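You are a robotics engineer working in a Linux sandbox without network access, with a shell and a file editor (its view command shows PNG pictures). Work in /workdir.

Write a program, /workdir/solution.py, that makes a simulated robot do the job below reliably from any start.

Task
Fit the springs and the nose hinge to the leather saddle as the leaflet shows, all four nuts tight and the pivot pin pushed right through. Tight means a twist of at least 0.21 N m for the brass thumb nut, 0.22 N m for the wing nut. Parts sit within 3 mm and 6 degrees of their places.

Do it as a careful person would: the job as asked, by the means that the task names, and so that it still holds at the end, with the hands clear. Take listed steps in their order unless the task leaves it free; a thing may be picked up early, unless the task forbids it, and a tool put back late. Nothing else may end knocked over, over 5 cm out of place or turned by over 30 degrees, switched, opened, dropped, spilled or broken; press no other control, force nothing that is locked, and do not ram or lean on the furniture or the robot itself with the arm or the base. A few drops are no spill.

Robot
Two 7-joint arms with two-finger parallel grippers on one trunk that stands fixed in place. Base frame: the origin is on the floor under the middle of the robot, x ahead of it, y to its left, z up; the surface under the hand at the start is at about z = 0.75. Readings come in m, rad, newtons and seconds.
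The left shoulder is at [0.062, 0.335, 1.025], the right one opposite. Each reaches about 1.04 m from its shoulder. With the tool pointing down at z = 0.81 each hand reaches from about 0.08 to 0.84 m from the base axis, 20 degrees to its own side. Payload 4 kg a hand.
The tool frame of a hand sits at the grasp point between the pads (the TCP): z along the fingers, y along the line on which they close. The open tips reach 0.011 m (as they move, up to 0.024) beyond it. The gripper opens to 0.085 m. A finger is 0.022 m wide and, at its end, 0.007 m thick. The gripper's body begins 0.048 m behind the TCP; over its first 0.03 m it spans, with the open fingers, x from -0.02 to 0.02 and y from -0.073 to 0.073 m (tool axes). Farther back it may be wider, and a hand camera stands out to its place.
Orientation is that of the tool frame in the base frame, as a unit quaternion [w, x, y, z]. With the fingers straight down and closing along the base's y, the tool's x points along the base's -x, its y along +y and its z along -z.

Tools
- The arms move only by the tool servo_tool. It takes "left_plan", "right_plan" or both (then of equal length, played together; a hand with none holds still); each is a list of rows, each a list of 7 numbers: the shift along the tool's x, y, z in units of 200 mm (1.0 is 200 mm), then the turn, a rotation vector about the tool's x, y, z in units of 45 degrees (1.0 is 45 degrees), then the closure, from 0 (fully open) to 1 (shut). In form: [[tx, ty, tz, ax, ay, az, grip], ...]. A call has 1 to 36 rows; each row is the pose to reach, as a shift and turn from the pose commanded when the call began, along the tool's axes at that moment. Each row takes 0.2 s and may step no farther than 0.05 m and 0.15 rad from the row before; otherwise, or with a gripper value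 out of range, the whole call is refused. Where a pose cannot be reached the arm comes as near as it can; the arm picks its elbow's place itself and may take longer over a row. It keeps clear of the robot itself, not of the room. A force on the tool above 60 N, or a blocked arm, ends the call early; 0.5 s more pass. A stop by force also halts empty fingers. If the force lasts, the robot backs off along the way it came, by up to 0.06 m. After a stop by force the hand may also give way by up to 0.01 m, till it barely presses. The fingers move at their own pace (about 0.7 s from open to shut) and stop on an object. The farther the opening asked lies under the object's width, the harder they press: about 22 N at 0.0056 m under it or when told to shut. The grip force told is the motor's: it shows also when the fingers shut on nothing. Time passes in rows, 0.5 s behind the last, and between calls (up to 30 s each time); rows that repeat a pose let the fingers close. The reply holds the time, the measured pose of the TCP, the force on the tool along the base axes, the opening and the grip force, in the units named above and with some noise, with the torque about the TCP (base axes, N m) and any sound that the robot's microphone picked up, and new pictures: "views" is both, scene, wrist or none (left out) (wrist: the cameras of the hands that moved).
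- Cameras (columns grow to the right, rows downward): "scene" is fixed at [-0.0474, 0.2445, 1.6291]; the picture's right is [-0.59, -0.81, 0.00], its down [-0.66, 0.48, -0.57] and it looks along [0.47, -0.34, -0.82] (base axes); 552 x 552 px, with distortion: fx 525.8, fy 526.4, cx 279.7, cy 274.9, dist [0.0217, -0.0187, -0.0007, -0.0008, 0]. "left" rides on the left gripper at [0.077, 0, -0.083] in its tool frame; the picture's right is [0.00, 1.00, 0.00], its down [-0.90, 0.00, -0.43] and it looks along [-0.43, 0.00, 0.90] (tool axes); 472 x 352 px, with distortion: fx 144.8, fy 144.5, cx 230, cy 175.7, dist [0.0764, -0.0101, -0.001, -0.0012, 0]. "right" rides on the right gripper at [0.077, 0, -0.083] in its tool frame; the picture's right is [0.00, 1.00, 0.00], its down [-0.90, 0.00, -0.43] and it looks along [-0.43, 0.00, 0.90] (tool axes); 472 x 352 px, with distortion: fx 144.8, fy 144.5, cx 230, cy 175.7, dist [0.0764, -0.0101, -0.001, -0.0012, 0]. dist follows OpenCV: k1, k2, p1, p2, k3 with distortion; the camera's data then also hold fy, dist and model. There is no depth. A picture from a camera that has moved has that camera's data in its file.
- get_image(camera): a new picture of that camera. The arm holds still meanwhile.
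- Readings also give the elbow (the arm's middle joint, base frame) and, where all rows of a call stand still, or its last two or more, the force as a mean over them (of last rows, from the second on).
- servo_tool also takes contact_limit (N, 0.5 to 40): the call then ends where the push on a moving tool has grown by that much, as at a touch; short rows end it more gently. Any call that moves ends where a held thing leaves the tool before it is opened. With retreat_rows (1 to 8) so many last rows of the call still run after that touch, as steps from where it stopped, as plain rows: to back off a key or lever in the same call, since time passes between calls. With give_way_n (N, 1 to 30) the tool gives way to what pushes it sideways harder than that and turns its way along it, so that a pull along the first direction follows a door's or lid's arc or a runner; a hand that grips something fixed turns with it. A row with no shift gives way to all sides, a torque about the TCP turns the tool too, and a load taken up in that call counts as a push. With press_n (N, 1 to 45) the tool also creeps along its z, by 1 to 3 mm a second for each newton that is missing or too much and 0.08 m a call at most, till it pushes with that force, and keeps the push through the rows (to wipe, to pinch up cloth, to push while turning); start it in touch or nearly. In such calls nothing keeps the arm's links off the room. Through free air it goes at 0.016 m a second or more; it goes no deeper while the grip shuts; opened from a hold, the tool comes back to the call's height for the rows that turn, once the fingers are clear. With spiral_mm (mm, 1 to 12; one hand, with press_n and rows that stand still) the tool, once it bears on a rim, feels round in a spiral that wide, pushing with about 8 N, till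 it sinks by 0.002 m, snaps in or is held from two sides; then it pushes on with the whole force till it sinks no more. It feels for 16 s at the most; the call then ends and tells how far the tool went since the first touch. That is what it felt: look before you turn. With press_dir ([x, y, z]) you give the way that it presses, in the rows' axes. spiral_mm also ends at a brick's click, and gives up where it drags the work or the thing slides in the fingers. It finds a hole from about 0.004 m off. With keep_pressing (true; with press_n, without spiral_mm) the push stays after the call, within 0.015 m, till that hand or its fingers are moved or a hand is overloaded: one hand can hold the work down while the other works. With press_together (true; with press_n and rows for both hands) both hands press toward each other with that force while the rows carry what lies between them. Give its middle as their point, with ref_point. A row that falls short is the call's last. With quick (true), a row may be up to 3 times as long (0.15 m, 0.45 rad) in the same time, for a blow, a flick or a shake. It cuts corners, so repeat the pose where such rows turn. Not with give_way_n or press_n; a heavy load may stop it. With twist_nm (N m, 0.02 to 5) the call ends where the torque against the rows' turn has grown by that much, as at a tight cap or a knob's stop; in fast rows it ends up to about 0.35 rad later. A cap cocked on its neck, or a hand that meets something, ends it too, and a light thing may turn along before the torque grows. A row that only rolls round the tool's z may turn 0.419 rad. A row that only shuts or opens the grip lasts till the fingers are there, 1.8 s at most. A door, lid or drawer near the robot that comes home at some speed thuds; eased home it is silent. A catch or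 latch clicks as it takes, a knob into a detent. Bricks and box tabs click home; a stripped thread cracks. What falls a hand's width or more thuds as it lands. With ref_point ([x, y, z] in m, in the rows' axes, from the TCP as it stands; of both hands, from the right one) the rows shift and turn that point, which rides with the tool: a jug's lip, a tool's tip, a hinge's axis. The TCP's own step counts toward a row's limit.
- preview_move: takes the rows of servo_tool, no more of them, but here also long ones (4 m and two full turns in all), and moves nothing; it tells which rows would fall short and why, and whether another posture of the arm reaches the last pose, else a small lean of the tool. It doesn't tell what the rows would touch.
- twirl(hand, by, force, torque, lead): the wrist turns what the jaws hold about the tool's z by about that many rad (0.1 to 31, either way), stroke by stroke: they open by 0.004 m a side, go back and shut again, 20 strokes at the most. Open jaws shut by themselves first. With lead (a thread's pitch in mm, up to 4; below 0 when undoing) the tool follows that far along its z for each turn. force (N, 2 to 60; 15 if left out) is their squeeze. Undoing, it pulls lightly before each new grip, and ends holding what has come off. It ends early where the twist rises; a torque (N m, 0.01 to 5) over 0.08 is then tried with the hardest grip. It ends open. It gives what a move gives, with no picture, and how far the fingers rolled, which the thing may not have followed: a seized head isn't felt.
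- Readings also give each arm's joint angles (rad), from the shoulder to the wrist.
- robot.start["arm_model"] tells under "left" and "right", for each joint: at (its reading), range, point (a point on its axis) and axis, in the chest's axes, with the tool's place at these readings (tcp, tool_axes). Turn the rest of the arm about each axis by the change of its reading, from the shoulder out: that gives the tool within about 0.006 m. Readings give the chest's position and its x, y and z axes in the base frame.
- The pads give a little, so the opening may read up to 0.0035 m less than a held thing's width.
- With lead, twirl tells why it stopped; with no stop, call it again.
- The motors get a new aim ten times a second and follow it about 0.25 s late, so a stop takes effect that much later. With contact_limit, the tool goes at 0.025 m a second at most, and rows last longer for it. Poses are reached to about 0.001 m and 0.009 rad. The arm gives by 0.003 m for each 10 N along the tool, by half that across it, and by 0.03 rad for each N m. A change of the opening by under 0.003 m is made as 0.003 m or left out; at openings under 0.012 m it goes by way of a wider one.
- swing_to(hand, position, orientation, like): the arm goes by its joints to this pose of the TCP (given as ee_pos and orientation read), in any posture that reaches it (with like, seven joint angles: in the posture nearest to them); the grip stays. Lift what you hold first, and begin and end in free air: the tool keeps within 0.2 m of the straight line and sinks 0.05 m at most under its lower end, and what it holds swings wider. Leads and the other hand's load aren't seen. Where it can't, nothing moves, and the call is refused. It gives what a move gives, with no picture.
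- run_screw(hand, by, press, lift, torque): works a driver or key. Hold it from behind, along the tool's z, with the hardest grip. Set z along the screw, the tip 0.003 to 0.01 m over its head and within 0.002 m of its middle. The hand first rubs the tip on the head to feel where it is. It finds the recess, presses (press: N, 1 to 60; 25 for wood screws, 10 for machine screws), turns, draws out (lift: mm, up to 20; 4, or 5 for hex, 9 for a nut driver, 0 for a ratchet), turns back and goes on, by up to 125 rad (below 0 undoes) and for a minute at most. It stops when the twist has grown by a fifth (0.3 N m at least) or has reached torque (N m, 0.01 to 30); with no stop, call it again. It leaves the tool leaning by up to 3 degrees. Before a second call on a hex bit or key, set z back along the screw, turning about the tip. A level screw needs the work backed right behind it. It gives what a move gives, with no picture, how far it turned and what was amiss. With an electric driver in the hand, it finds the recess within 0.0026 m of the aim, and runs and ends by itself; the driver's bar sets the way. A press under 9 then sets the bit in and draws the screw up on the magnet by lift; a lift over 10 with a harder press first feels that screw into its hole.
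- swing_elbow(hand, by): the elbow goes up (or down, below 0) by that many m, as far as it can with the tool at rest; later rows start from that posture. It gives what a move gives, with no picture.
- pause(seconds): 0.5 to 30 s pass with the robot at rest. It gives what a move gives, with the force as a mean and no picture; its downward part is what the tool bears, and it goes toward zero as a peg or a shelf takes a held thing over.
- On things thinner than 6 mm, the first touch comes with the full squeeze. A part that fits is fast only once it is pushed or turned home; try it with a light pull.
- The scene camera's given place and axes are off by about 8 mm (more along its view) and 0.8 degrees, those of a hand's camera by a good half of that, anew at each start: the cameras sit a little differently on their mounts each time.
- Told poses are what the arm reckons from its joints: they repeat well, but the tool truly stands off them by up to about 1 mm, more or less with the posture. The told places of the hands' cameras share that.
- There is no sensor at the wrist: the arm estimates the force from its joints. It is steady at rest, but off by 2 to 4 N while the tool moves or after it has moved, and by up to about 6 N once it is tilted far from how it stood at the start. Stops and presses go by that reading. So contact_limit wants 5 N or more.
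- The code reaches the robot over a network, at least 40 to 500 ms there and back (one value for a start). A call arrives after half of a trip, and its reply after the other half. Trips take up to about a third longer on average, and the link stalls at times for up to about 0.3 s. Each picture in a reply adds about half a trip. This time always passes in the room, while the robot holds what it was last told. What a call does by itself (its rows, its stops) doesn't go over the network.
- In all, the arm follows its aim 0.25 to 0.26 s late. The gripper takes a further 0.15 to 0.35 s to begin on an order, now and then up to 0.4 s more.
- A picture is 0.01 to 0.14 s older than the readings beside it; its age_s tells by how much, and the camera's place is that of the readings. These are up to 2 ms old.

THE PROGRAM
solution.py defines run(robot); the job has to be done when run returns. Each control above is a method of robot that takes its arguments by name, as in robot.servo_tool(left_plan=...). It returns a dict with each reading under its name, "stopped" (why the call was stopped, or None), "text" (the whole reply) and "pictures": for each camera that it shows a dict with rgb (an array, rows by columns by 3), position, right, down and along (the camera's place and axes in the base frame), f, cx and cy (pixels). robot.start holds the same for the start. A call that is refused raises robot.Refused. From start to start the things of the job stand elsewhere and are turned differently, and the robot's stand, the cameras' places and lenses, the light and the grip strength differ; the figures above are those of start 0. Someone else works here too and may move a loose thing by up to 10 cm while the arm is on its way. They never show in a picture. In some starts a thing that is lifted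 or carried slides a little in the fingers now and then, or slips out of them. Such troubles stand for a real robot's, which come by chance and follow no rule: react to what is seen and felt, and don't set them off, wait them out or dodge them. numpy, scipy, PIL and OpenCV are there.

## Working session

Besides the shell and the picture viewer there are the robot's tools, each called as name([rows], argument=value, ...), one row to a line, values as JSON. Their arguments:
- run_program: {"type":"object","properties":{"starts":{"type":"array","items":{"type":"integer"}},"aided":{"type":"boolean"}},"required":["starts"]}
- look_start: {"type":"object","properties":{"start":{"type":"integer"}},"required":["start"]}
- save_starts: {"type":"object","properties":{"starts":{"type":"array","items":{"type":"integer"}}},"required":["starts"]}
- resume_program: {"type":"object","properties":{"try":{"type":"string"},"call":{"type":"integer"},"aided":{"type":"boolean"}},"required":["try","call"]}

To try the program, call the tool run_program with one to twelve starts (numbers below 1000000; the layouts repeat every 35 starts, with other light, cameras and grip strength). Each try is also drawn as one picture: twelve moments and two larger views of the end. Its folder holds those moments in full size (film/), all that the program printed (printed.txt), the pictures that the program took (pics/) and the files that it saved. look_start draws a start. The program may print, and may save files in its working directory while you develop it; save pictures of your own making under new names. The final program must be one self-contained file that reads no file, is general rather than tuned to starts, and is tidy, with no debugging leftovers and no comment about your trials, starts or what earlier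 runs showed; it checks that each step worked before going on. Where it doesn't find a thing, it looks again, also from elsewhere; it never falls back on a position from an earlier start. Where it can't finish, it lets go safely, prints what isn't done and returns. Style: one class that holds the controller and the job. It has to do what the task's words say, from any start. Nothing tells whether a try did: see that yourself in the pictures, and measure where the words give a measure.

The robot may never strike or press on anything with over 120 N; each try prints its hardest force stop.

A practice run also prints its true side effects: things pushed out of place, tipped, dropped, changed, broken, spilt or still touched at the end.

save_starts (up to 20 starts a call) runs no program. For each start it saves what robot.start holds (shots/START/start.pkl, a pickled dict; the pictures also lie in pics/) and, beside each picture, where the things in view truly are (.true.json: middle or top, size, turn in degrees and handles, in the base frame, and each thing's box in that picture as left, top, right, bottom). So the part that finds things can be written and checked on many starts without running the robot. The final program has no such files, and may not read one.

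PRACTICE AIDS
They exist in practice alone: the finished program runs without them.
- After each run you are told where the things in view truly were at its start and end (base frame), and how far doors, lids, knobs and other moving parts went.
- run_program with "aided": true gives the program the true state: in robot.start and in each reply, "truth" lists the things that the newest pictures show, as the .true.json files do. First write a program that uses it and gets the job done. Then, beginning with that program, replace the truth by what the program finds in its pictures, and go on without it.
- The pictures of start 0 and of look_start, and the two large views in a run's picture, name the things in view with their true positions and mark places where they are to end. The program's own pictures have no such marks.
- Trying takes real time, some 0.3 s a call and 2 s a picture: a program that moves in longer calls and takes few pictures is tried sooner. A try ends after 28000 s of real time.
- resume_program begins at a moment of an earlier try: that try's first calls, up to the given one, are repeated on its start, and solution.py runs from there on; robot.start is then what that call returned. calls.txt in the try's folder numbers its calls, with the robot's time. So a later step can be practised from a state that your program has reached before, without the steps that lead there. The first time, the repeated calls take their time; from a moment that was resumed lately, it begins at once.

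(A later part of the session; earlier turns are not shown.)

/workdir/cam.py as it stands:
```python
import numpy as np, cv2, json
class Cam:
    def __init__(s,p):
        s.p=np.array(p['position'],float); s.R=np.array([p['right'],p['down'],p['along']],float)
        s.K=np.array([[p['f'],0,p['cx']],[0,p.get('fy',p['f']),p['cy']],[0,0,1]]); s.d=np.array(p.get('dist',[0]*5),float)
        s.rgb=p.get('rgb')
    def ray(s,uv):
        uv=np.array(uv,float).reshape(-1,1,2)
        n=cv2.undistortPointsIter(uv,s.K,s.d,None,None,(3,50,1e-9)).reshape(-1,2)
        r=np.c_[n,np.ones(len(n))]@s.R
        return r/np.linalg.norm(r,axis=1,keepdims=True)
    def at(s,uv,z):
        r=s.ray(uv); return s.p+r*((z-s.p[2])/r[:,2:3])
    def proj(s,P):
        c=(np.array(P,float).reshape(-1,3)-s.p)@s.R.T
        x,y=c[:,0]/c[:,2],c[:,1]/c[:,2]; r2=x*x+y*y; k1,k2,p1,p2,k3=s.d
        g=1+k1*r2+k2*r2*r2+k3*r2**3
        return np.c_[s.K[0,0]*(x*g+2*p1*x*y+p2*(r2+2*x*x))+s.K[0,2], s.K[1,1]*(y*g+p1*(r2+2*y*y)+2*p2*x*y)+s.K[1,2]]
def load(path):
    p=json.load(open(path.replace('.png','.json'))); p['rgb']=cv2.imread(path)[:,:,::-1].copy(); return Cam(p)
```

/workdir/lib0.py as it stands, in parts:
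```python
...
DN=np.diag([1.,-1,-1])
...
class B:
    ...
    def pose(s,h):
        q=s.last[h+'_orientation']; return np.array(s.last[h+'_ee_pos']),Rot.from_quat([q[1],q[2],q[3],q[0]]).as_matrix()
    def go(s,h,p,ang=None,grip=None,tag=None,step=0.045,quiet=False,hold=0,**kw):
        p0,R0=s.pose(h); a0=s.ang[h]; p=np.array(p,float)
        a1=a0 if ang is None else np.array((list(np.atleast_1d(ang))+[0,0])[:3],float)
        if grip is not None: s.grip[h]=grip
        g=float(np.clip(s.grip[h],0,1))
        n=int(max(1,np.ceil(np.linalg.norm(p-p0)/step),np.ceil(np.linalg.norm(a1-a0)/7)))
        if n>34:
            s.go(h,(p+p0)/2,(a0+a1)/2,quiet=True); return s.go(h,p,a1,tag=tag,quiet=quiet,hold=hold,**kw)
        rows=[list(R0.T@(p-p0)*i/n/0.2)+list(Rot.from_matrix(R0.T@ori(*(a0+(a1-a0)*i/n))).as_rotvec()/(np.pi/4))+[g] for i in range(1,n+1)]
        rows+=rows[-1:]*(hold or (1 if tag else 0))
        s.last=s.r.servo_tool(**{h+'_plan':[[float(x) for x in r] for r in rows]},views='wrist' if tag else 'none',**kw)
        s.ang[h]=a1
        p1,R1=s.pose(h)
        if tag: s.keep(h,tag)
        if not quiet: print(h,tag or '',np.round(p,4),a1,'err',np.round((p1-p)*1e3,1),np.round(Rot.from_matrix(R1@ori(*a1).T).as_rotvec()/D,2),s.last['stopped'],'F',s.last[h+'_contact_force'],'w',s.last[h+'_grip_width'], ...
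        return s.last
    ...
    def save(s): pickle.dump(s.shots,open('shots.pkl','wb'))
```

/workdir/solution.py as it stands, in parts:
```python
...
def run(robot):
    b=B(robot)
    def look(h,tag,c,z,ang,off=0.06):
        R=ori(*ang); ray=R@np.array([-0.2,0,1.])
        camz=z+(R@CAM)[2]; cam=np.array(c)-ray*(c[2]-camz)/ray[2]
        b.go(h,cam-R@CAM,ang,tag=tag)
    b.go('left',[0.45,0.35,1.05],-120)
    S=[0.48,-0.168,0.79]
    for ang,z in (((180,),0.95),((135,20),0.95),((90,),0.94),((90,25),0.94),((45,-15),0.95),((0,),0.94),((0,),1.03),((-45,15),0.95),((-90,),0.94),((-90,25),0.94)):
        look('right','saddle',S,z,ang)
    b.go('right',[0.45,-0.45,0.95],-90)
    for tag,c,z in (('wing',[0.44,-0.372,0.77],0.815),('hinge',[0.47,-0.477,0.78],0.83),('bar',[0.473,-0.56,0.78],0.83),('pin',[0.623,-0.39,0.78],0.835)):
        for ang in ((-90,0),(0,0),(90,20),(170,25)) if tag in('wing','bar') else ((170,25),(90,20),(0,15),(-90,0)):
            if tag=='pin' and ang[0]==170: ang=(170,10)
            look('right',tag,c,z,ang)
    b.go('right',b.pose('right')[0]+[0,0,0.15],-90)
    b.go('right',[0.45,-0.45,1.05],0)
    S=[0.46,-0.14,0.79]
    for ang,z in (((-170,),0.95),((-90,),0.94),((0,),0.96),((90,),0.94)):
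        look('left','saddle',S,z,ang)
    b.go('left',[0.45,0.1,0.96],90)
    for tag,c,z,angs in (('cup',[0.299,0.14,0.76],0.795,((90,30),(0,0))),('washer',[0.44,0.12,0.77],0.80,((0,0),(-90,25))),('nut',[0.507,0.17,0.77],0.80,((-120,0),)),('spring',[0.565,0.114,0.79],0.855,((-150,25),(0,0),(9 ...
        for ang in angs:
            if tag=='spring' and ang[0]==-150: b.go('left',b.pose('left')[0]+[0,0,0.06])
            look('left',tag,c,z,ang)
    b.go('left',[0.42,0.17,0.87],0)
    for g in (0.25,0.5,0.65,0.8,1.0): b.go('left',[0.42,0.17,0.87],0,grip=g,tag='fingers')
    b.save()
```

```bash
cd /workdir; cut -c1-150 runs/*/printed.txt | tail -58 | cut -d'F' -f1
```

```text
right_orientation: [0.461, -0.002, 0.887, 0.001]
right_contact_force: [3.2, -1.8, 0.1]
right_moment: [0.22, 0.32, 0.25]
right_grip_width: 0.0851
right_gripper_force: 0.1
right_joint angles: [-0.576, 0.997, -0.801, 1.78, 2.546, 0.571, 1.103]
right_elbow: [0.3499, -0.5269, 1.257]
right joints allow a turn about the tool's z of: [5.76, -2.793]
chest position: [-0.0, -0.0002, 1.0248]
chest axes: [[1.0, -0.0001, 0.0], [0.0001, 1.0, 0.0], [0.0, 0.0, 1.0]]
dict_keys(['stopped', 'text', 'clock', 'left_ee_pos', 'left_orientation', 'left_contact_force', 'left_moment', 'left_grip_width', 'left_gripper_force'
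[{'name': 'coil spring', 'centre': [0.655, 0.037, 0.769], 'size': [0.038, 0.038, 0.068], 'yaw': -90.0, 'tilt': 90, 'foot_top_z': [0.744, 0.794]}, {'na
right go [ 0.6  -0.2   1.05] err mm [-0.7  0.3 -0.8] deg [ 0.23 -0.23 -0.11] None 
right go [ 0.5  -0.17  0.92] err mm [ 0.6 -0.4  0.1] deg [-0.34  0.   -0.11] None 
[{'name': 'coil spring', 'centre': [0.655, 0.037, 0.769], 'size': [0.038, 0.038, 0.068], 'yaw': -90.0, 'tilt': 90, 'foot_top_z': [0.744, 0.794]}, {'na
right go [ 0.48 -0.42  0.84] err mm [ 0.5 -0.3 -0.5] deg [0.34 0.   0.11] None 
[{'name': 'coil spring', 'centre': [0.655, 0.037, 0.769], 'size': [0.038, 0.038, 0.068], 'yaw': -90.0, 'tilt': 90, 'foot_top_z': [0.744, 0.794]}, {'na
right go [ 0.66 -0.4   0.85] err mm [ 0.2 -0.2 -0.2] deg [0.11 0.34 0.  ] None 
left  [0.45 0.35 1.05] [-120.    0.    0.] err [-0.3  0.2  0.4] [ 0.06 -0.1   0.  ] None 
right saddle [ 0.5084 -0.168   0.95  ] [180.   0.   0.] err [ 0.2  0.5 -0.5] [-0.11  0.    0.  ] None 
right saddle [ 0.4602 -0.1482  0.95  ] [135.  20.   0.] err [-0.3 -0.8  1.4] [ 0.04 -0.35 -0.  ] None 
right saddle [ 0.48   -0.1984  0.94  ] [90.  0.  0.] err [ 0.7  0.1 -0.3] [ 0.    0.16 -0.16] None 
right saddle [ 0.48   -0.1313  0.94  ] [90. 25.  0.] err [-1.2  0.3 -0.3] [ 0.09  0.41 -0.01] None 
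right saddle [ 0.4307 -0.2173  0.95  ] [ 45. -15.   0.] err [ 1.2 -0.4 -0.5] [ 0.3  -0.19  0.22] None 
right saddle [ 0.4496 -0.168   0.94  ] [0. 0. 0.] err [-0.7  0.5 -0.4] [-0.46 -0.23 -0.11] None 
right saddle [ 0.4676 -0.168   1.03  ] [0. 0. 0.] err [ 0.8 -0.6  1.1] [0.11 0.11 0.  ] None 
right saddle [ 0.4892 -0.1772  0.95  ] [-45.  15.   0.] err [-0.2 -0.1 -0.6] [0.03 0.04 0.05] None 
right saddle [ 0.48   -0.1376  0.94  ] [-90.   0.   0.] err [-0.7  0.1 -0.8] [ 0.   -0.16  0.16] None 
right saddle [ 0.48   -0.2047  0.94  ] [-90.  25.   0.] err [0.5 0.  0.5] [ 0.07  0.25 -0.03] None 
right  [ 0.45 -0.45  0.95] [-90.   0.   0.] err [-1.3 -0.7  0.8] [ 0.08 -0.24 -0.16] None 
right wing [ 0.44   -0.3206  0.815 ] [-90.   0.   0.] err [ 0.1  1.3 -1.7] [-0.08  0.24 -0.08] None 
right wing [ 0.3886 -0.372   0.815 ] [0. 0. 0.] err [ 0.4 -0.7  0.6] [ 0.   -0.23  0.11] None 
right wing [ 0.44  -0.414  0.815] [90. 20.  0.] err [-0.4 -0.4  0.2] [-0.03  0.17  0.05] None 
right wing [ 0.4798 -0.379   0.815 ] [170.  25.   0.] err [-0.1  0.2 -0.5] [-0.11 -0.05 -0.13] None 
right hinge [ 0.5062 -0.4834  0.83  ] [170.  25.   0.] err [0.3 0.7 0.3] [ 0.12 -0.04 -0.08] None 
right hinge [ 0.47   -0.5159  0.83  ] [90. 20.  0.] err [ 0.3 -0.9 -0.2] [-0.27  0.09  0.07] None 
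right hinge [ 0.4287 -0.477   0.83  ] [ 0. 15.  0.] err [-0.1  0.1  0.1] [0.36 0.06 0.07] None 
right hinge [ 0.47   -0.4266  0.83  ] [-90.   0.   0.] err [-6.6 -4.2  0.9] [ 1.46 -0.32  8.92] None 
Traceback (most recent call last):
Refused: row 1 steps farther than a row can; nothing moved
```

```bash
cd /workdir && python3 - <<'E'
s=open('lib0.py').read()
old=s
s=s.replace("p0,R0=s.pose(h); a0=s.ang[h]; p=np.array(p,float)\n        a1=a0 if","p0,R0=s.pose(h); p=np.array(p,float)\n        a0=Rot.from_matrix(R0@DN).as_euler('ZYX',degrees=True); a0[0]=(a0[0]-s.ang[h][0]+180)%360-180+s.ang[h][0]\n        a1=s.ang[h] if")
s=s.replace("'t',s.last['clock'])","'t',s.last['clock'],'q',np.round(np.array(s.last[h+'_joint angles'])/D).astype(int))")
open('lib0.py','w').write(s)
t=open('solution.py').read().replace(old,s).replace("(-90,0))","(-60,0))").replace("((-90,0),","((-60,0),").replace("0.15],-90)","0.15])").replace("    b.save()","    b.save(); print('.'*3000)")
open('solution.py','w').write(t)
E
```

```text
(no output)
```

run_program(starts=[0], aided=true)

```text
start 0: the program ran to its end; ended at 146 s after 52 calls; force stops 0; side effects: none; picture: runs/005_start0/film.png
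truly, at the start (base frame, m): coil spring middle [0.655, 0.037, 0.769], turned -90.0 degrees; spring cup middle [0.761, 0.066, 0.757], turned -172.0 degrees; thick leather washer middle [0.44, 0.12, 0.77], turned -90.0 degrees; coil spring middle [0.565, 0.114, 0.794], turned 123.0 degrees; spring cup middle [0.299, 0.14, 0.757], turned 141.0 degrees; thick leather washer middle [0.44, 0.055, 0.77], turned -90.0 degrees; spring cross bar middle [0.473, -0.56, 0.783], turned -11.0 degrees; thick leather washer middle [0.375, 0.12, 0.77], turned -90.0 degrees; hinge spacer middle [0.511, 0.128, 0.765], turned 155.0 degrees; thick leather washer middle [0.375, 0.055, 0.77], turned -90.0 degrees; hinge spacer middle [0.726, 0.149, 0.755], turned 16.0 degrees; nose hinge middle [0.493, -0.477, 0.782], turned -86.0 degrees; pivot block middle [0.622, -0.35, 0.787], turned -1.0 degrees; pivot pin middle [0.623, -0.413, 0.78], turned -86.0 degrees; brass thumb nut middle [0.575, 0.197, 0.767], turned -90.0 degrees; brass thumb nut middle [0.507, 0.197, 0.767], turned -90.0 degrees
truly, at the end (base frame, m): coil spring middle [0.655, 0.037, 0.769], turned -90.0 degrees; thick leather washer middle [0.44, 0.12, 0.77], turned -90.0 degrees; coil spring middle [0.565, 0.114, 0.794], turned 123.0 degrees; spring cup middle [0.299, 0.14, 0.757], turned 141.0 degrees; thick leather washer middle [0.44, 0.055, 0.77], turned -90.0 degrees; spring cross bar middle [0.473, -0.56, 0.783], turned -11.0 degrees; thick leather washer middle [0.375, 0.12, 0.77], turned -90.0 degrees; hinge spacer middle [0.511, 0.128, 0.765], turned 155.0 degrees; thick leather washer middle [0.375, 0.055, 0.77], turned -90.0 degrees; nose hinge middle [0.493, -0.477, 0.782], turned -86.0 degrees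; pivot block middle [0.622, -0.35, 0.787], turned -1.0 degrees; pivot pin middle [0.623, -0.413, 0.78], turned -86.0 degrees; brass thumb nut middle [0.575, 0.197, 0.767], turned -90.0 degrees; brass thumb nut middle [0.507, 0.197, 0.767], turned -90.0 degrees; wing nut middle [0.381, -0.399, 0.768], turned -77.0 degrees; wing nut middle [0.433, -0.376, 0.768], turned -86.0 degrees
..............................................................................................................................................................................................................................................................................................................................................................................................................................................................................................................................................................................................................................................................................................................................................................................................................................................................................................................................................................................................................................................................................................................................................................................................................................................................................................................................................................................................................................................................................................................................................................................................................................................................................................................................................................................................................................................................................................................................................................................................................................................................................................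.....................................................................................................................................................................................................................................................................................................................................................................................................................................................................................................
```

```bash
cd /workdir; sed -e 's/None F.* t / t /' runs/005*/printed.txt | head -52 | tr -s ' '
```

```text
left [0.45 0.35 1.05] [-120. 0. 0.] err [-0.3 0.2 0.4] [ 0.06 -0.1 0. ] t 2.8 q [ -5 12 -2 92 1 76 123]
right saddle [ 0.5084 -0.168 0.95 ] [180. 0. 0.] err [ 0.2 0.5 -0.5] [-0.11 0. 0. ] t 4.6 q [-17 45 -68 87 42 77 125]
right saddle [ 0.4602 -0.1482 0.95 ] [135. 20. 0.] err [-0. -0.8 0.6] [-0.05 -0.31 -0.13] t 7.4 q [ 4 30 -51 102 47 69 62]
right saddle [ 0.48 -0.1984 0.94 ] [90. 0. 0.] err [0.3 0.3 0.5] [ 0.16 -0. 0.16] t 10.2 q [-14 32 -47 96 25 64 50]
right saddle [ 0.48 -0.1313 0.94 ] [90. 25. 0.] err [-0.2 0.7 -0.5] [ 0.09 0.22 -0.13] t 12.2 q [ 19 42 -35 78 38 89 31]
right saddle [ 0.4307 -0.2173 0.95 ] [ 45. -15. 0.] err [-0.4 -0.1 0.3] [ 0.04 -0.17 0.31] t 15.2 q [-27 14 -44 117 3 40 28]
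right saddle [ 0.4496 -0.168 0.94 ] [0. 0. 0.] err [ 0.6 -0.6 -1.4] [-0.11 0.46 -0.34] t 17.8 q [ 7 24 -21 99 10 59 -32]
right saddle [ 0.4676 -0.168 1.03 ] [0. 0. 0.] err [-0.3 -0.1 1.1] [ 0.11 -0.23 0.11] t 19.6 q [ 6 20 -21 86 8 75 -28]
right saddle [ 0.4892 -0.1772 0.95 ] [-45. 15. 0.] err [ 0.3 -0.1 0. ] [-0.29 0.17 0.09] t 22.1 q [ 4 31 -12 85 -7 72 -57]
right saddle [ 0.48 -0.1376 0.94 ] [-90. 0. 0.] err [-0.1 -0.4 -0.1] [ 0.08 -0.08 -0.24] t 24.8 q [ 25 26 1 93 0 61 -114]
right saddle [ 0.48 -0.2047 0.94 ] [-90. 25. 0.] err [0.6 0.8 0.2] [ 0.32 -0.04 0.16] t 26.8 q [ -6 24 -8 103 -27 56 -74]
right [ 0.45 -0.45 0.95] [-90. 0. 0.] err [-0.9 -0.4 1.1] [-0.08 0.08 0.08] t 29.0 q [-12 19 7 102 -2 59 -70]
right wing [ 0.4143 -0.3275 0.815 ] [-60. 0. 0.] err [ 0.9 0.2 -1.4] [-0.1 0.06 -0.41] t 31.1 q [ -2 28 -3 122 3 30 -64]
right wing [ 0.3886 -0.372 0.815 ] [0. 0. 0.] err [ 0.5 -0.3 0.2] [-0.23 -0.34 0.11] t 34.1 q [-23 28 -20 126 19 29 -12]
right wing [ 0.44 -0.414 0.815] [90. 20. 0.] err [-0.2 0.3 0.3] [0.29 0.01 0.08] t 38.1 q [-20 37 -32 117 55 49 39]
right wing [ 0.4798 -0.379 0.815 ] [170. 25. 0.] err [-0.9 -0.6 -0.6] [-0.16 0.21 0.21] t 41.7 q [-31 34 -34 134 112 22 67]
right hinge [ 0.5062 -0.4834 0.83 ] [170. 25. 0.] err [1.2 0.3 0.2] [ 0.03 -0.06 -0.22] t 44.2 q [-19 29 5 125 103 -8 87]
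right hinge [ 0.47 -0.5159 0.83 ] [90. 20. 0.] err [-0.5 -0.1 -0.2] [-0.03 0.01 0.08] t 47.8 q [ 33 57 76 112 127 -49 -26]
right hinge [ 0.4287 -0.477 0.83 ] [ 0. 15. 0.] err [-0.2 -0.1 -0.4] [ 0.1 0.06 -0.13] t 51.6 q [ 24 70 88 101 124 -89 -106]
right hinge [ 0.4448 -0.4334 0.83 ] [-60. 0. 0.] err [0.1 0.5 0.9] [-0.06 -0.1 0.16] t 54.6 q [ 33 73 99 115 109 -91 -156]
right bar [ 0.4478 -0.5164 0.83 ] [-60. 0. 0.] err [-0.1 -0.1 -0.5] [ 0.1 -0.06 -0.1 ] t 56.4 q [ 20 73 96 109 108 -91 -151]
right bar [ 0.4226 -0.56 0.83 ] [0. 0. 0.] err [ 0.5 -0.7 0.4] [0.11 0.11 0.23] t 59.4 q [ 14 66 89 109 113 -82 -87]
right bar [ 0.473 -0.5989 0.83 ] [90. 20. 0.] err [-0.1 0.6 0.3] [-0.03 0.15 -0.11] t 63.4 q [ 22 63 81 107 119 -55 -13]
right bar [ 0.5092 -0.5664 0.83 ] [170. 25. 0.] err [-0.4 0.1 0.3] [ 0.1 -0.18 -0.08] t 67.0 q [ 4 43 57 118 94 -46 98]
right pin [ 0.6645 -0.3973 0.835 ] [170. 10. 0.] err [-0.1 0. -1.4] [-0.5 0.14 0.06] t 69.5 q [ 25 59 64 82 120 -65 36]
right pin [ 0.623 -0.4259 0.835 ] [90. 20. 0.] err [-0.5 -0. -0.3] [ 0.05 -0.09 -0.07] t 73.1 q [ 36 72 84 81 123 -74 -49]
right pin [ 0.5841 -0.39 0.835 ] [ 0. 15. 0.] err [0.4 0.2 0.9] [ 0.2 -0.07 -0.26] t 76.9 q [ 24 74 85 68 117 -102 -135]
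right pin [ 0.5983 -0.3472 0.835 ] [-60. 0. 0.] err [-2.6 -7.7 -0.7] [ 2.3 1.46 10.97] t 79.7 q [ 32 84 105 84 95 -108 -175]
right [ 0.5957 -0.3549 0.9843] [-60. 0. 0.] err [ 0.2 -0.2 -146.4] [ 2.3 1.46 11.07] t 80.9 q [ 31 85 108 83 93 -111 -175]
right [ 0.45 -0.45 1.05] [0. 0. 0.] err [0.4 1.2 0. ] [-0.34 0.23 0. ] t 83.9 q [ 35 46 104 91 135 -99 -114]
left saddle [ 0.488 -0.1351 0.95 ] [-170. 0. 0.] err [-0.1 0.2 -1.2] [ 0.08 0.35 -0.02] t 87.6 q [ 41 51 -16 47 12 84 117]
left saddle [ 0.46 -0.1096 0.94 ] [-90. 0. 0.] err [-0.2 0.1 0.5] [-0.08 -0.08 -0.16] t 91.2 q [47 43 -1 61 0 75 42]
left saddle [ 0.4336 -0.14 0.96 ] [0. 0. 0.] err [ 2.2 2.3 -1.8] [-0.11 -0.23 -6.88] t 94.8 q [ 60 44 19 58 -13 79 -36]
left saddle [ 0.46 -0.1704 0.94 ] [90. 0. 0.] err [ 0. 0.2 -0.7] [0.32 0.16 0.16] t 98.8 q [ 56 52 12 45 -10 84 -137]
left [0.45 0.1 0.96] [90. 0. 0.] err [0.3 0.4 0.2] [-0.16 0. 0. ] t 101.3 q [ 41 24 15 93 -7 64 -114]
left cup [0.299 0.0919 0.795 ] [90. 30. 0.] err [ 0. -1.1 -0.7] [ 0. -0.04 -0.16] t 103.9 q [-16 46 -50 141 -42 -9 -68]
left cup [0.2456 0.14 0.795 ] [0. 0. 0.] err [ 0.2 -0.2 0.5] [-0.11 -0.11 0. ] t 107.8 q [ 41 25 -6 139 9 17 -55]
left washer [0.3856 0.12 0.8 ] [0. 0. 0.] err [ 0.2 0.9 -0.7] [0. 0. 0.11] t 109.8 q [ 25 33 -10 116 11 31 -43]
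left washer [0.44 0.1715 0.8 ] [-90. 25. 0.] err [0.3 0.2 0.2] [0.24 0.08 0.02] t 113.8 q [ 21 47 -25 99 41 64 21]
left nut [0.5342 0.2171 0.8 ] [-120. 0. 0.] err [-0.1 -0.6 -0.4] [-0.27 0.24 0. ] t 116.3 q [-12 50 -42 95 40 52 73]
left [0.5341 0.2165 0.8596] [-120. 0. 0.] err [-1.2 0.9 1. ] [ 0.02 -0.26 0.1 ] t 117.6 q [-14 44 -46 93 36 58 76]
left spring [0.5873 0.1269 0.855 ] [-150. 25. 0.] err [ 0.3 -0.8 -1.3] [ 0.13 0.18 -0.29] t 119.9 q [ 10 46 -37 93 63 57 72]
left spring [0.5176 0.114 0.855 ] [0. 0. 0.] err [ 0.2 -0.6 0.6] [ 0.11 -0.34 0.11] t 125.5 q [ 15 39 -17 90 14 53 -37]
left spring [0.565 0.0842 0.855 ] [90. 20. 0.] err [-0.1 0.5 -0.7] [0.13 0.2 0.21] t 129.5 q [ 13 42 -5 87 -22 48 -92]
left lying [ 0.655 -0.0064 0.855 ] [90. 0. 0.] err [-0.3 -0.2 1. ] [-0.16 -0.16 -0.08] t 131.6 q [ 32 62 9 38 -9 80 -116]
left lying [0.6116 0.037 0.855 ] [0. 0. 0.] err [-0.2 0.4 -0.5] [-0.23 -0.11 0.11] t 135.4 q [ 23 53 -10 60 9 68 -33]
left [0.42 0.17 0.87] [0. 0. 0.] err [0.5 0.6 1.5] [ 0. 0. -0.34] t 137.6 q [ 15 25 -12 111 7 44 -31]
left fingers [0.42 0.17 0.87] [0. 0. 0.] err [ 0.4 -0.4 0.4] [0.11 0.23 0.11] t 139.4 q [ 15 26 -12 111 7 44 -31]
left fingers [0.42 0.17 0.87] [0. 0. 0.] err [-0.4 -0.1 -1.1] [0.11 0.23 0.11] t 140.8 q [ 15 26 -12 111 7 44 -31]
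left fingers [0.42 0.17 0.87] [0. 0. 0.] err [-0.2 -0.2 0. ] [-0.23 -0.34 0.23] t 142.2 q [ 15 25 -12 111 7 43 -31]
left fingers [0.42 0.17 0.87] [0. 0. 0.] err [0.6 0.6 0. ] [ 0.11 0.11 -0.46] t 143.6 q [ 15 26 -12 111 7 44 -31]
left fingers [0.42 0.17 0.87] [0. 0. 0.] err [-0.2 -0.1 0.1] [0.11 0.23 0.11] t 145.5 q [ 15 26 -12 111 7 44 -31]
```

```bash
cd /workdir
cat > mont.py <<'E'
import cv2,numpy as np
def mont(ims,n,path='v/a.png',rgb=True):
    h=max(i.shape[0] for i in ims); w=max(i.shape[1] for i in ims)
    ims=[cv2.copyMakeBorder(np.ascontiguousarray(i if i.ndim==3 else np.dstack([i]*3)),0,h-i.shape[0],0,w-i.shape[1],0) for i in ims]
    while len(ims)%n: ims.append(ims[0]*0)
    m=np.vstack([np.hstack(ims[i:i+n]) for i in range(0,len(ims),n)])
    cv2.imwrite(path,m[:,:,::-1] if rgb else m)
E
python3 -c "
import pickle
from mont import *
S=pickle.load(open('runs/005_start0/shots.pkl','rb'))
print([(i,s['tag']) for i,s in enumerate(S)])
mont([S[i]['rgb'] for i in (1,3,5,9,12,13,14,15,22,24,30,33,34,35,41,44)],4)
"
```

```text
[(0, 'saddle'), (1, 'saddle'), (2, 'saddle'), (3, 'saddle'), (4, 'saddle'), (5, 'saddle'), (6, 'saddle'), (7, 'saddle'), (8, 'saddle'), (9, 'saddle'), (10, 'wing'), (11, 'wing'), (12, 'wing'), (13, 'wing'), (14, 'hinge'), (15, 'hinge'), (16, 'hinge'), (17, 'hinge'), (18, 'bar'), (19, 'bar'), (20, 'bar'), (21, 'bar'), (22, 'pin'), (23, 'pin'), (24, 'pin'), (25, 'pin'), (26, 'saddle'), (27, 'saddle'), (28, 'saddle'), (29, 'saddle'), (30, 'cup'), (31, 'cup'), (32, 'washer'), (33, 'washer'), (34, 'nut'), (35, 'spring'), (36, 'spring'), (37, 'spring'), (38, 'lying'), (39, 'lying'), (40, 'fingers'), (41, 'fingers'), (42, 'fingers'), (43, 'fingers'), (44, 'fingers')]
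```

View /workdir/v/a.png

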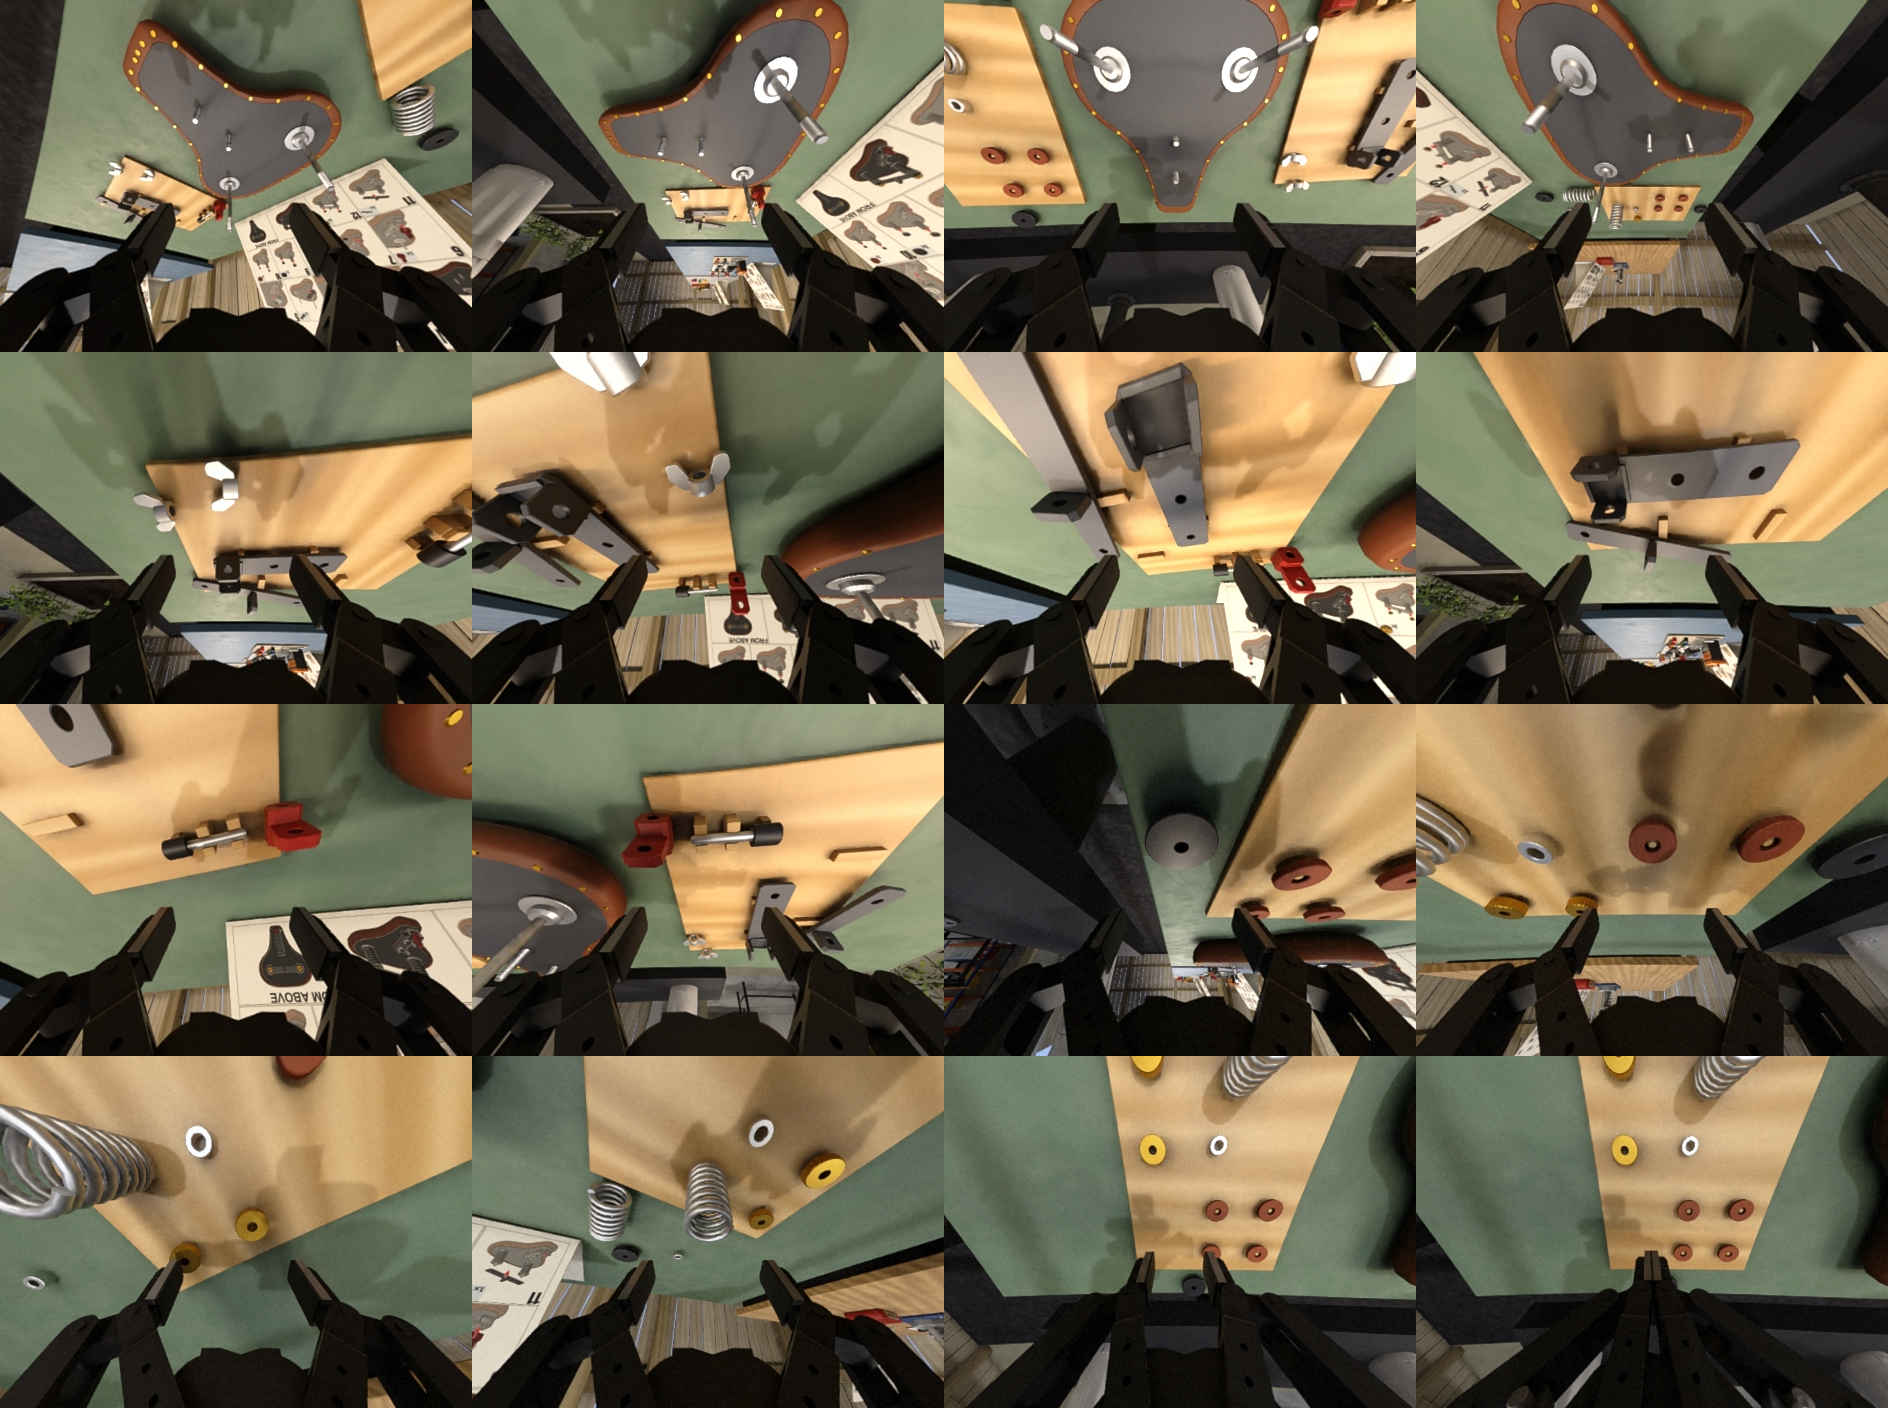

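```bash
cd /workdir && cat > ba0.py <<'E'
import pickle
from cam import *
from mont import *
from scipy.spatial.transform import Rotation as Rot
from scipy.optimize import least_squares
from scipy.cluster.hierarchy import fclusterdata
np.set_printoptions(suppress=True,linewidth=200,precision=2)
S=pickle.load(open('runs/005_start0/shots.pkl','rb'))
ids=[i for i,s in enumerate(S) if s['tag']=='saddle']
obs=[]
for k,i in enumerate(ids):
    c=Cam(S[i]); im=c.rgb.astype(np.float32)
    y=cv2.GaussianBlur(im[...,1]*1.3-im[...,2],(0,0),0.6)
    th=cv2.morphologyEx(y,cv2.MORPH_TOPHAT,np.ones((15,15),np.uint8))
    n,lab,st,ce=cv2.connectedComponentsWithStats(((th>50)&(im[...,0]>im[...,1])).astype(np.uint8))
    for j in range(1,n):
        x0,y0,w,h,a=st[j]
        if a<2 or a>120 or x0<3 or y0<3 or x0+w>469: continue
        P=c.at(ce[j],0.787)[0]
        if not(0.32<P[0]<0.66 and -0.30<P[1]<-0.03): continue
        sl=np.s_[y0-2:y0+h+2,x0-2:x0+w+2]; t=y[sl]; bg=np.median(np.r_[t[0],t[-1],t[:,0],t[:,-1]]); ww=np.clip((t-bg)/(t.max()-bg)-0.3,0,0.4)
        vv,uu=np.mgrid[sl]; uv=np.array([(uu*ww).sum(),(vv*ww).sum()])/ww.sum()
        obs.append((k,uv,P))
lab=fclusterdata(np.array([o[2] for o in obs]),0.010,'distance',method='single')
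keep=[l for l in set(lab) if 4<=(lab==l).sum()==len(set(o[0] for o,m in zip(obs,lab) if m==l))]
X0=np.array([np.mean([o[2] for o,m in zip(obs,lab) if m==l],0) for l in keep])
O=[(o[0],keep.index(m),o[1]) for o,m in zip(obs,lab) if m in keep]
print(len(X0),len(O),len(obs))
def fix(s,cal,d=np.zeros(6)):
    c=Cam(s); e=cal[s['hand']]; c.p=c.p+c.R.T@e[:3]*1e-3+d[:3]*1e-3; c.R=Rot.from_rotvec(np.radians(e[3:6]+d[3:])).as_matrix()@c.R
    if len(e)>6: c.K=c.K.copy(); c.K[0,0]+=e[6]; c.K[1,1]+=e[6]; c.K[:2,2]+=e[7:9]; c.d=c.d+[e[9]*.01,0,0,0,0]
    return c
for NI in (10,6):
  def unp(x): return {'left':x[:NI],'right':x[NI:2*NI]},X0+x[2*NI:2*NI+X0.size].reshape(-1,3)*1e-3,x[2*NI+X0.size:].reshape(-1,6)
  def res(x):
    cal,X,d=unp(x); r=[]
    for k,i in enumerate(ids):
        o=[a for a in O if a[0]==k]
        r.append((fix(S[i],cal,d[k]).proj(X[[a[1] for a in o]])-[a[2] for a in o]).ravel()/0.15)
    return np.r_[np.concatenate(r),(d/[.4,.4,.4,.05,.05,.05]).ravel()]
  x=least_squares(res,np.zeros(2*NI+X0.size+6*len(ids)),loss='soft_l1').x
  cal,X,d=unp(x); print(cal); print(np.median(np.abs(res(x)[:2*len(O)]))*0.15); print(d.std(0))
print(d)
print(X[np.argsort(X[:,0])]*1e3)
pickle.dump((cal,X,dict(zip(ids,d))),open('ba0.pkl','wb'))
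E
python3 ba0.py
```

```text
24 188 236
{'left': array([-3.71, -1.52, -3.64,  0.33,  0.23, -0.31,  3.43, -0.4 ,  0.86,  0.39]), 'right': array([-2.97,  1.76, 10.22, -0.17, -0.51, -0.01,  0.29, -0.4 , -0.58,  0.24])}
0.04339571783758345
[0.33 0.62 0.22 0.02 0.04 0.04]
{'left': array([-2.91, -0.63,  1.98, -0.17,  0.34, -0.44]), 'right': array([-2.21,  2.41, 10.21, -0.08, -0.42, -0.14])}
0.051710974261226283
[0.35 0.57 0.21 0.03 0.03 0.04]
[[ 0.13  0.36 -0.39 -0.02 -0.07 -0.  ]
 [ 0.09  0.19 -0.14 -0.    0.02 -0.03]
 [ 0.08  0.22 -0.06  0.02 -0.01 -0.01]
 [ 0.14  0.03 -0.33  0.01  0.    0.03]
 [ 0.15  0.    0.18 -0.02 -0.01 -0.03]
 [ 0.3   0.2   0.02 -0.02  0.04 -0.  ]
 [-0.21 -0.01  0.25  0.02 -0.    0.01]
 [ 0.49  0.24  0.22 -0.01  0.07 -0.  ]
 [-0.04  0.79 -0.13  0.02 -0.06  0.14]
 [ 0.36  0.06  0.36  0.02  0.02 -0.  ]
 [-0.41 -1.17 -0.13 -0.04  0.01  0.  ]
 [-0.26 -0.64 -0.06 -0.03 -0.   -0.  ]
 [-0.82 -0.91  0.16  0.03 -0.   -0.01]
 [-0.46 -1.09  0.03  0.05 -0.    0.01]]
[[ 346.57 -189.6   795.86]
 [ 350.73 -143.4   796.16]
 [ 357.4  -200.95  796.23]
 [ 367.99 -135.12  795.9 ]
 [ 381.05 -206.62  795.99]
 [ 395.82 -130.83  795.94]
 [ 410.16 -212.58  796.34]
 [ 417.25 -170.43  809.12]
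 [ 426.56 -123.81  796.11]
 [ 442.17 -221.44  796.3 ]
 [ 458.18 -111.98  796.22]
 [ 471.24 -238.95  796.55]
 [ 485.18  -89.39  796.27]
 [ 509.98  -62.24  796.29]
 [ 539.39  -49.09  796.25]
 [ 570.45  -49.75  796.41]
 [ 581.98 -287.65  796.64]
 [ 595.    -63.21  796.35]
 [ 603.38 -267.98  796.66]
 [ 612.26  -88.27  796.25]
 [ 616.57 -238.89  796.55]
 [ 620.45 -121.81  796.46]
 [ 620.91 -201.31  796.58]
 [ 621.71 -161.56  796.38]]
```

```bash
cd /workdir && cat > ortho.py <<'E'
import pickle
from cam import *
from mont import *
from scipy.spatial.transform import Rotation as Rot
S=pickle.load(open('runs/005_start0/shots.pkl','rb'))
cal,X,dd=pickle.load(open('ba0.pkl','rb'))
def fix(i):
    s=S[i]; d=dd.get(i,np.zeros(6)); c=Cam(s); e=cal[s['hand']]; c.p=c.p+c.R.T@e[:3]*1e-3+d[:3]*1e-3; c.R=Rot.from_rotvec(np.radians(e[3:6]+d[3:])).as_matrix()@c.R; return c
def ortho(c,o,u,v,ur,vr,k=4,grid=10):
    U,V=np.meshgrid(np.arange(ur[0],ur[1],1/k),np.arange(vr[1],vr[0],-1/k))
    P=np.array(o)+(U[...,None]*np.array(u)+V[...,None]*np.array(v))*1e-3
    m=c.proj(P).reshape(U.shape+(2,)).astype(np.float32)
    im=cv2.remap(c.rgb,m,None,cv2.INTER_CUBIC); im=(255*(im/255.)**0.75).astype(np.uint8)
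    for a in range(-300,300,grid):
        for b in range(-300,300,grid):
            cv2.circle(im,(int((a-ur[0])*k),int((vr[1]-b)*k)),3 if a==0==b else 1,(0,0,255),-1)
    return im
def ax(yaw): a=np.radians(yaw); return np.array([np.cos(a),np.sin(a),0]),np.array([-np.sin(a),np.cos(a),0])
Z=np.array([0,0,1.])
if __name__=='__main__':
    ims=[]
    u,v=ax(4); o=np.array([0.493,-0.477,0.768])
    for i in (15,16): ims.append(ortho(fix(i),o+Z*0.005,u,v,(-85,85),(-35,35),5))
    for i in (12,15): ims.append(ortho(fix(i),o+v*0.019,u,Z,(-85,85),(-25,45),5))
    mont(ims,2,'v/a.png')
    ims=[]
    for i in (14,): ims.append(ortho(fix(i),o-u*0.0725,v,Z,(-35,35),(-20,50),6))
    for i in (16,): ims.append(ortho(fix(i),o-u*0.0465,v,Z,(-35,35),(-20,50),6))
    u,v=ax(-86); o=np.array([0.433,-0.376,0.76])
    for i in (13,11): ims.append(ortho(fix(i),o,u,Z,(-35,35),(-20,50),6))
    u,v=ax(-1); o=np.array([0.622,-0.35,0.76])
    ims.append(ortho(fix(22),o-u*0.012,v,Z,(-35,35),(-10,60),6)); ims.append(ortho(fix(14),o-u*0.005,v,Z,(-35,35),(-10,60),6)); ims.append(ortho(fix(25),o-v*0.012,u,Z,(-35,35),(-10,60),6)); ims.append(ortho(fix(23),o+Z*0.024,u,v,(-35,35),(-35,35),6))
    u,v=ax(-86); ims.append(ortho(fix(22),[0.623,-0.413,0.78],u,v,(-35,35),(-35,35),6))
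    u,v=ax(0)
    ims.append(ortho(fix(3),[0.556,-0.09,0.795],u,Z,(-35,35),(-20,50),6)); ims.append(ortho(fix(3),[0.556,-0.09,0.895],u,Z,(-35,35),(-40,30),6)); ims.append(ortho(fix(3),[0.417,-0.170,0.795],u,Z,(-35,35),(-20,50),6))
    mont(ims,4,'v/b.png')
E
python3 ortho.py
```

```text
(no output)
```

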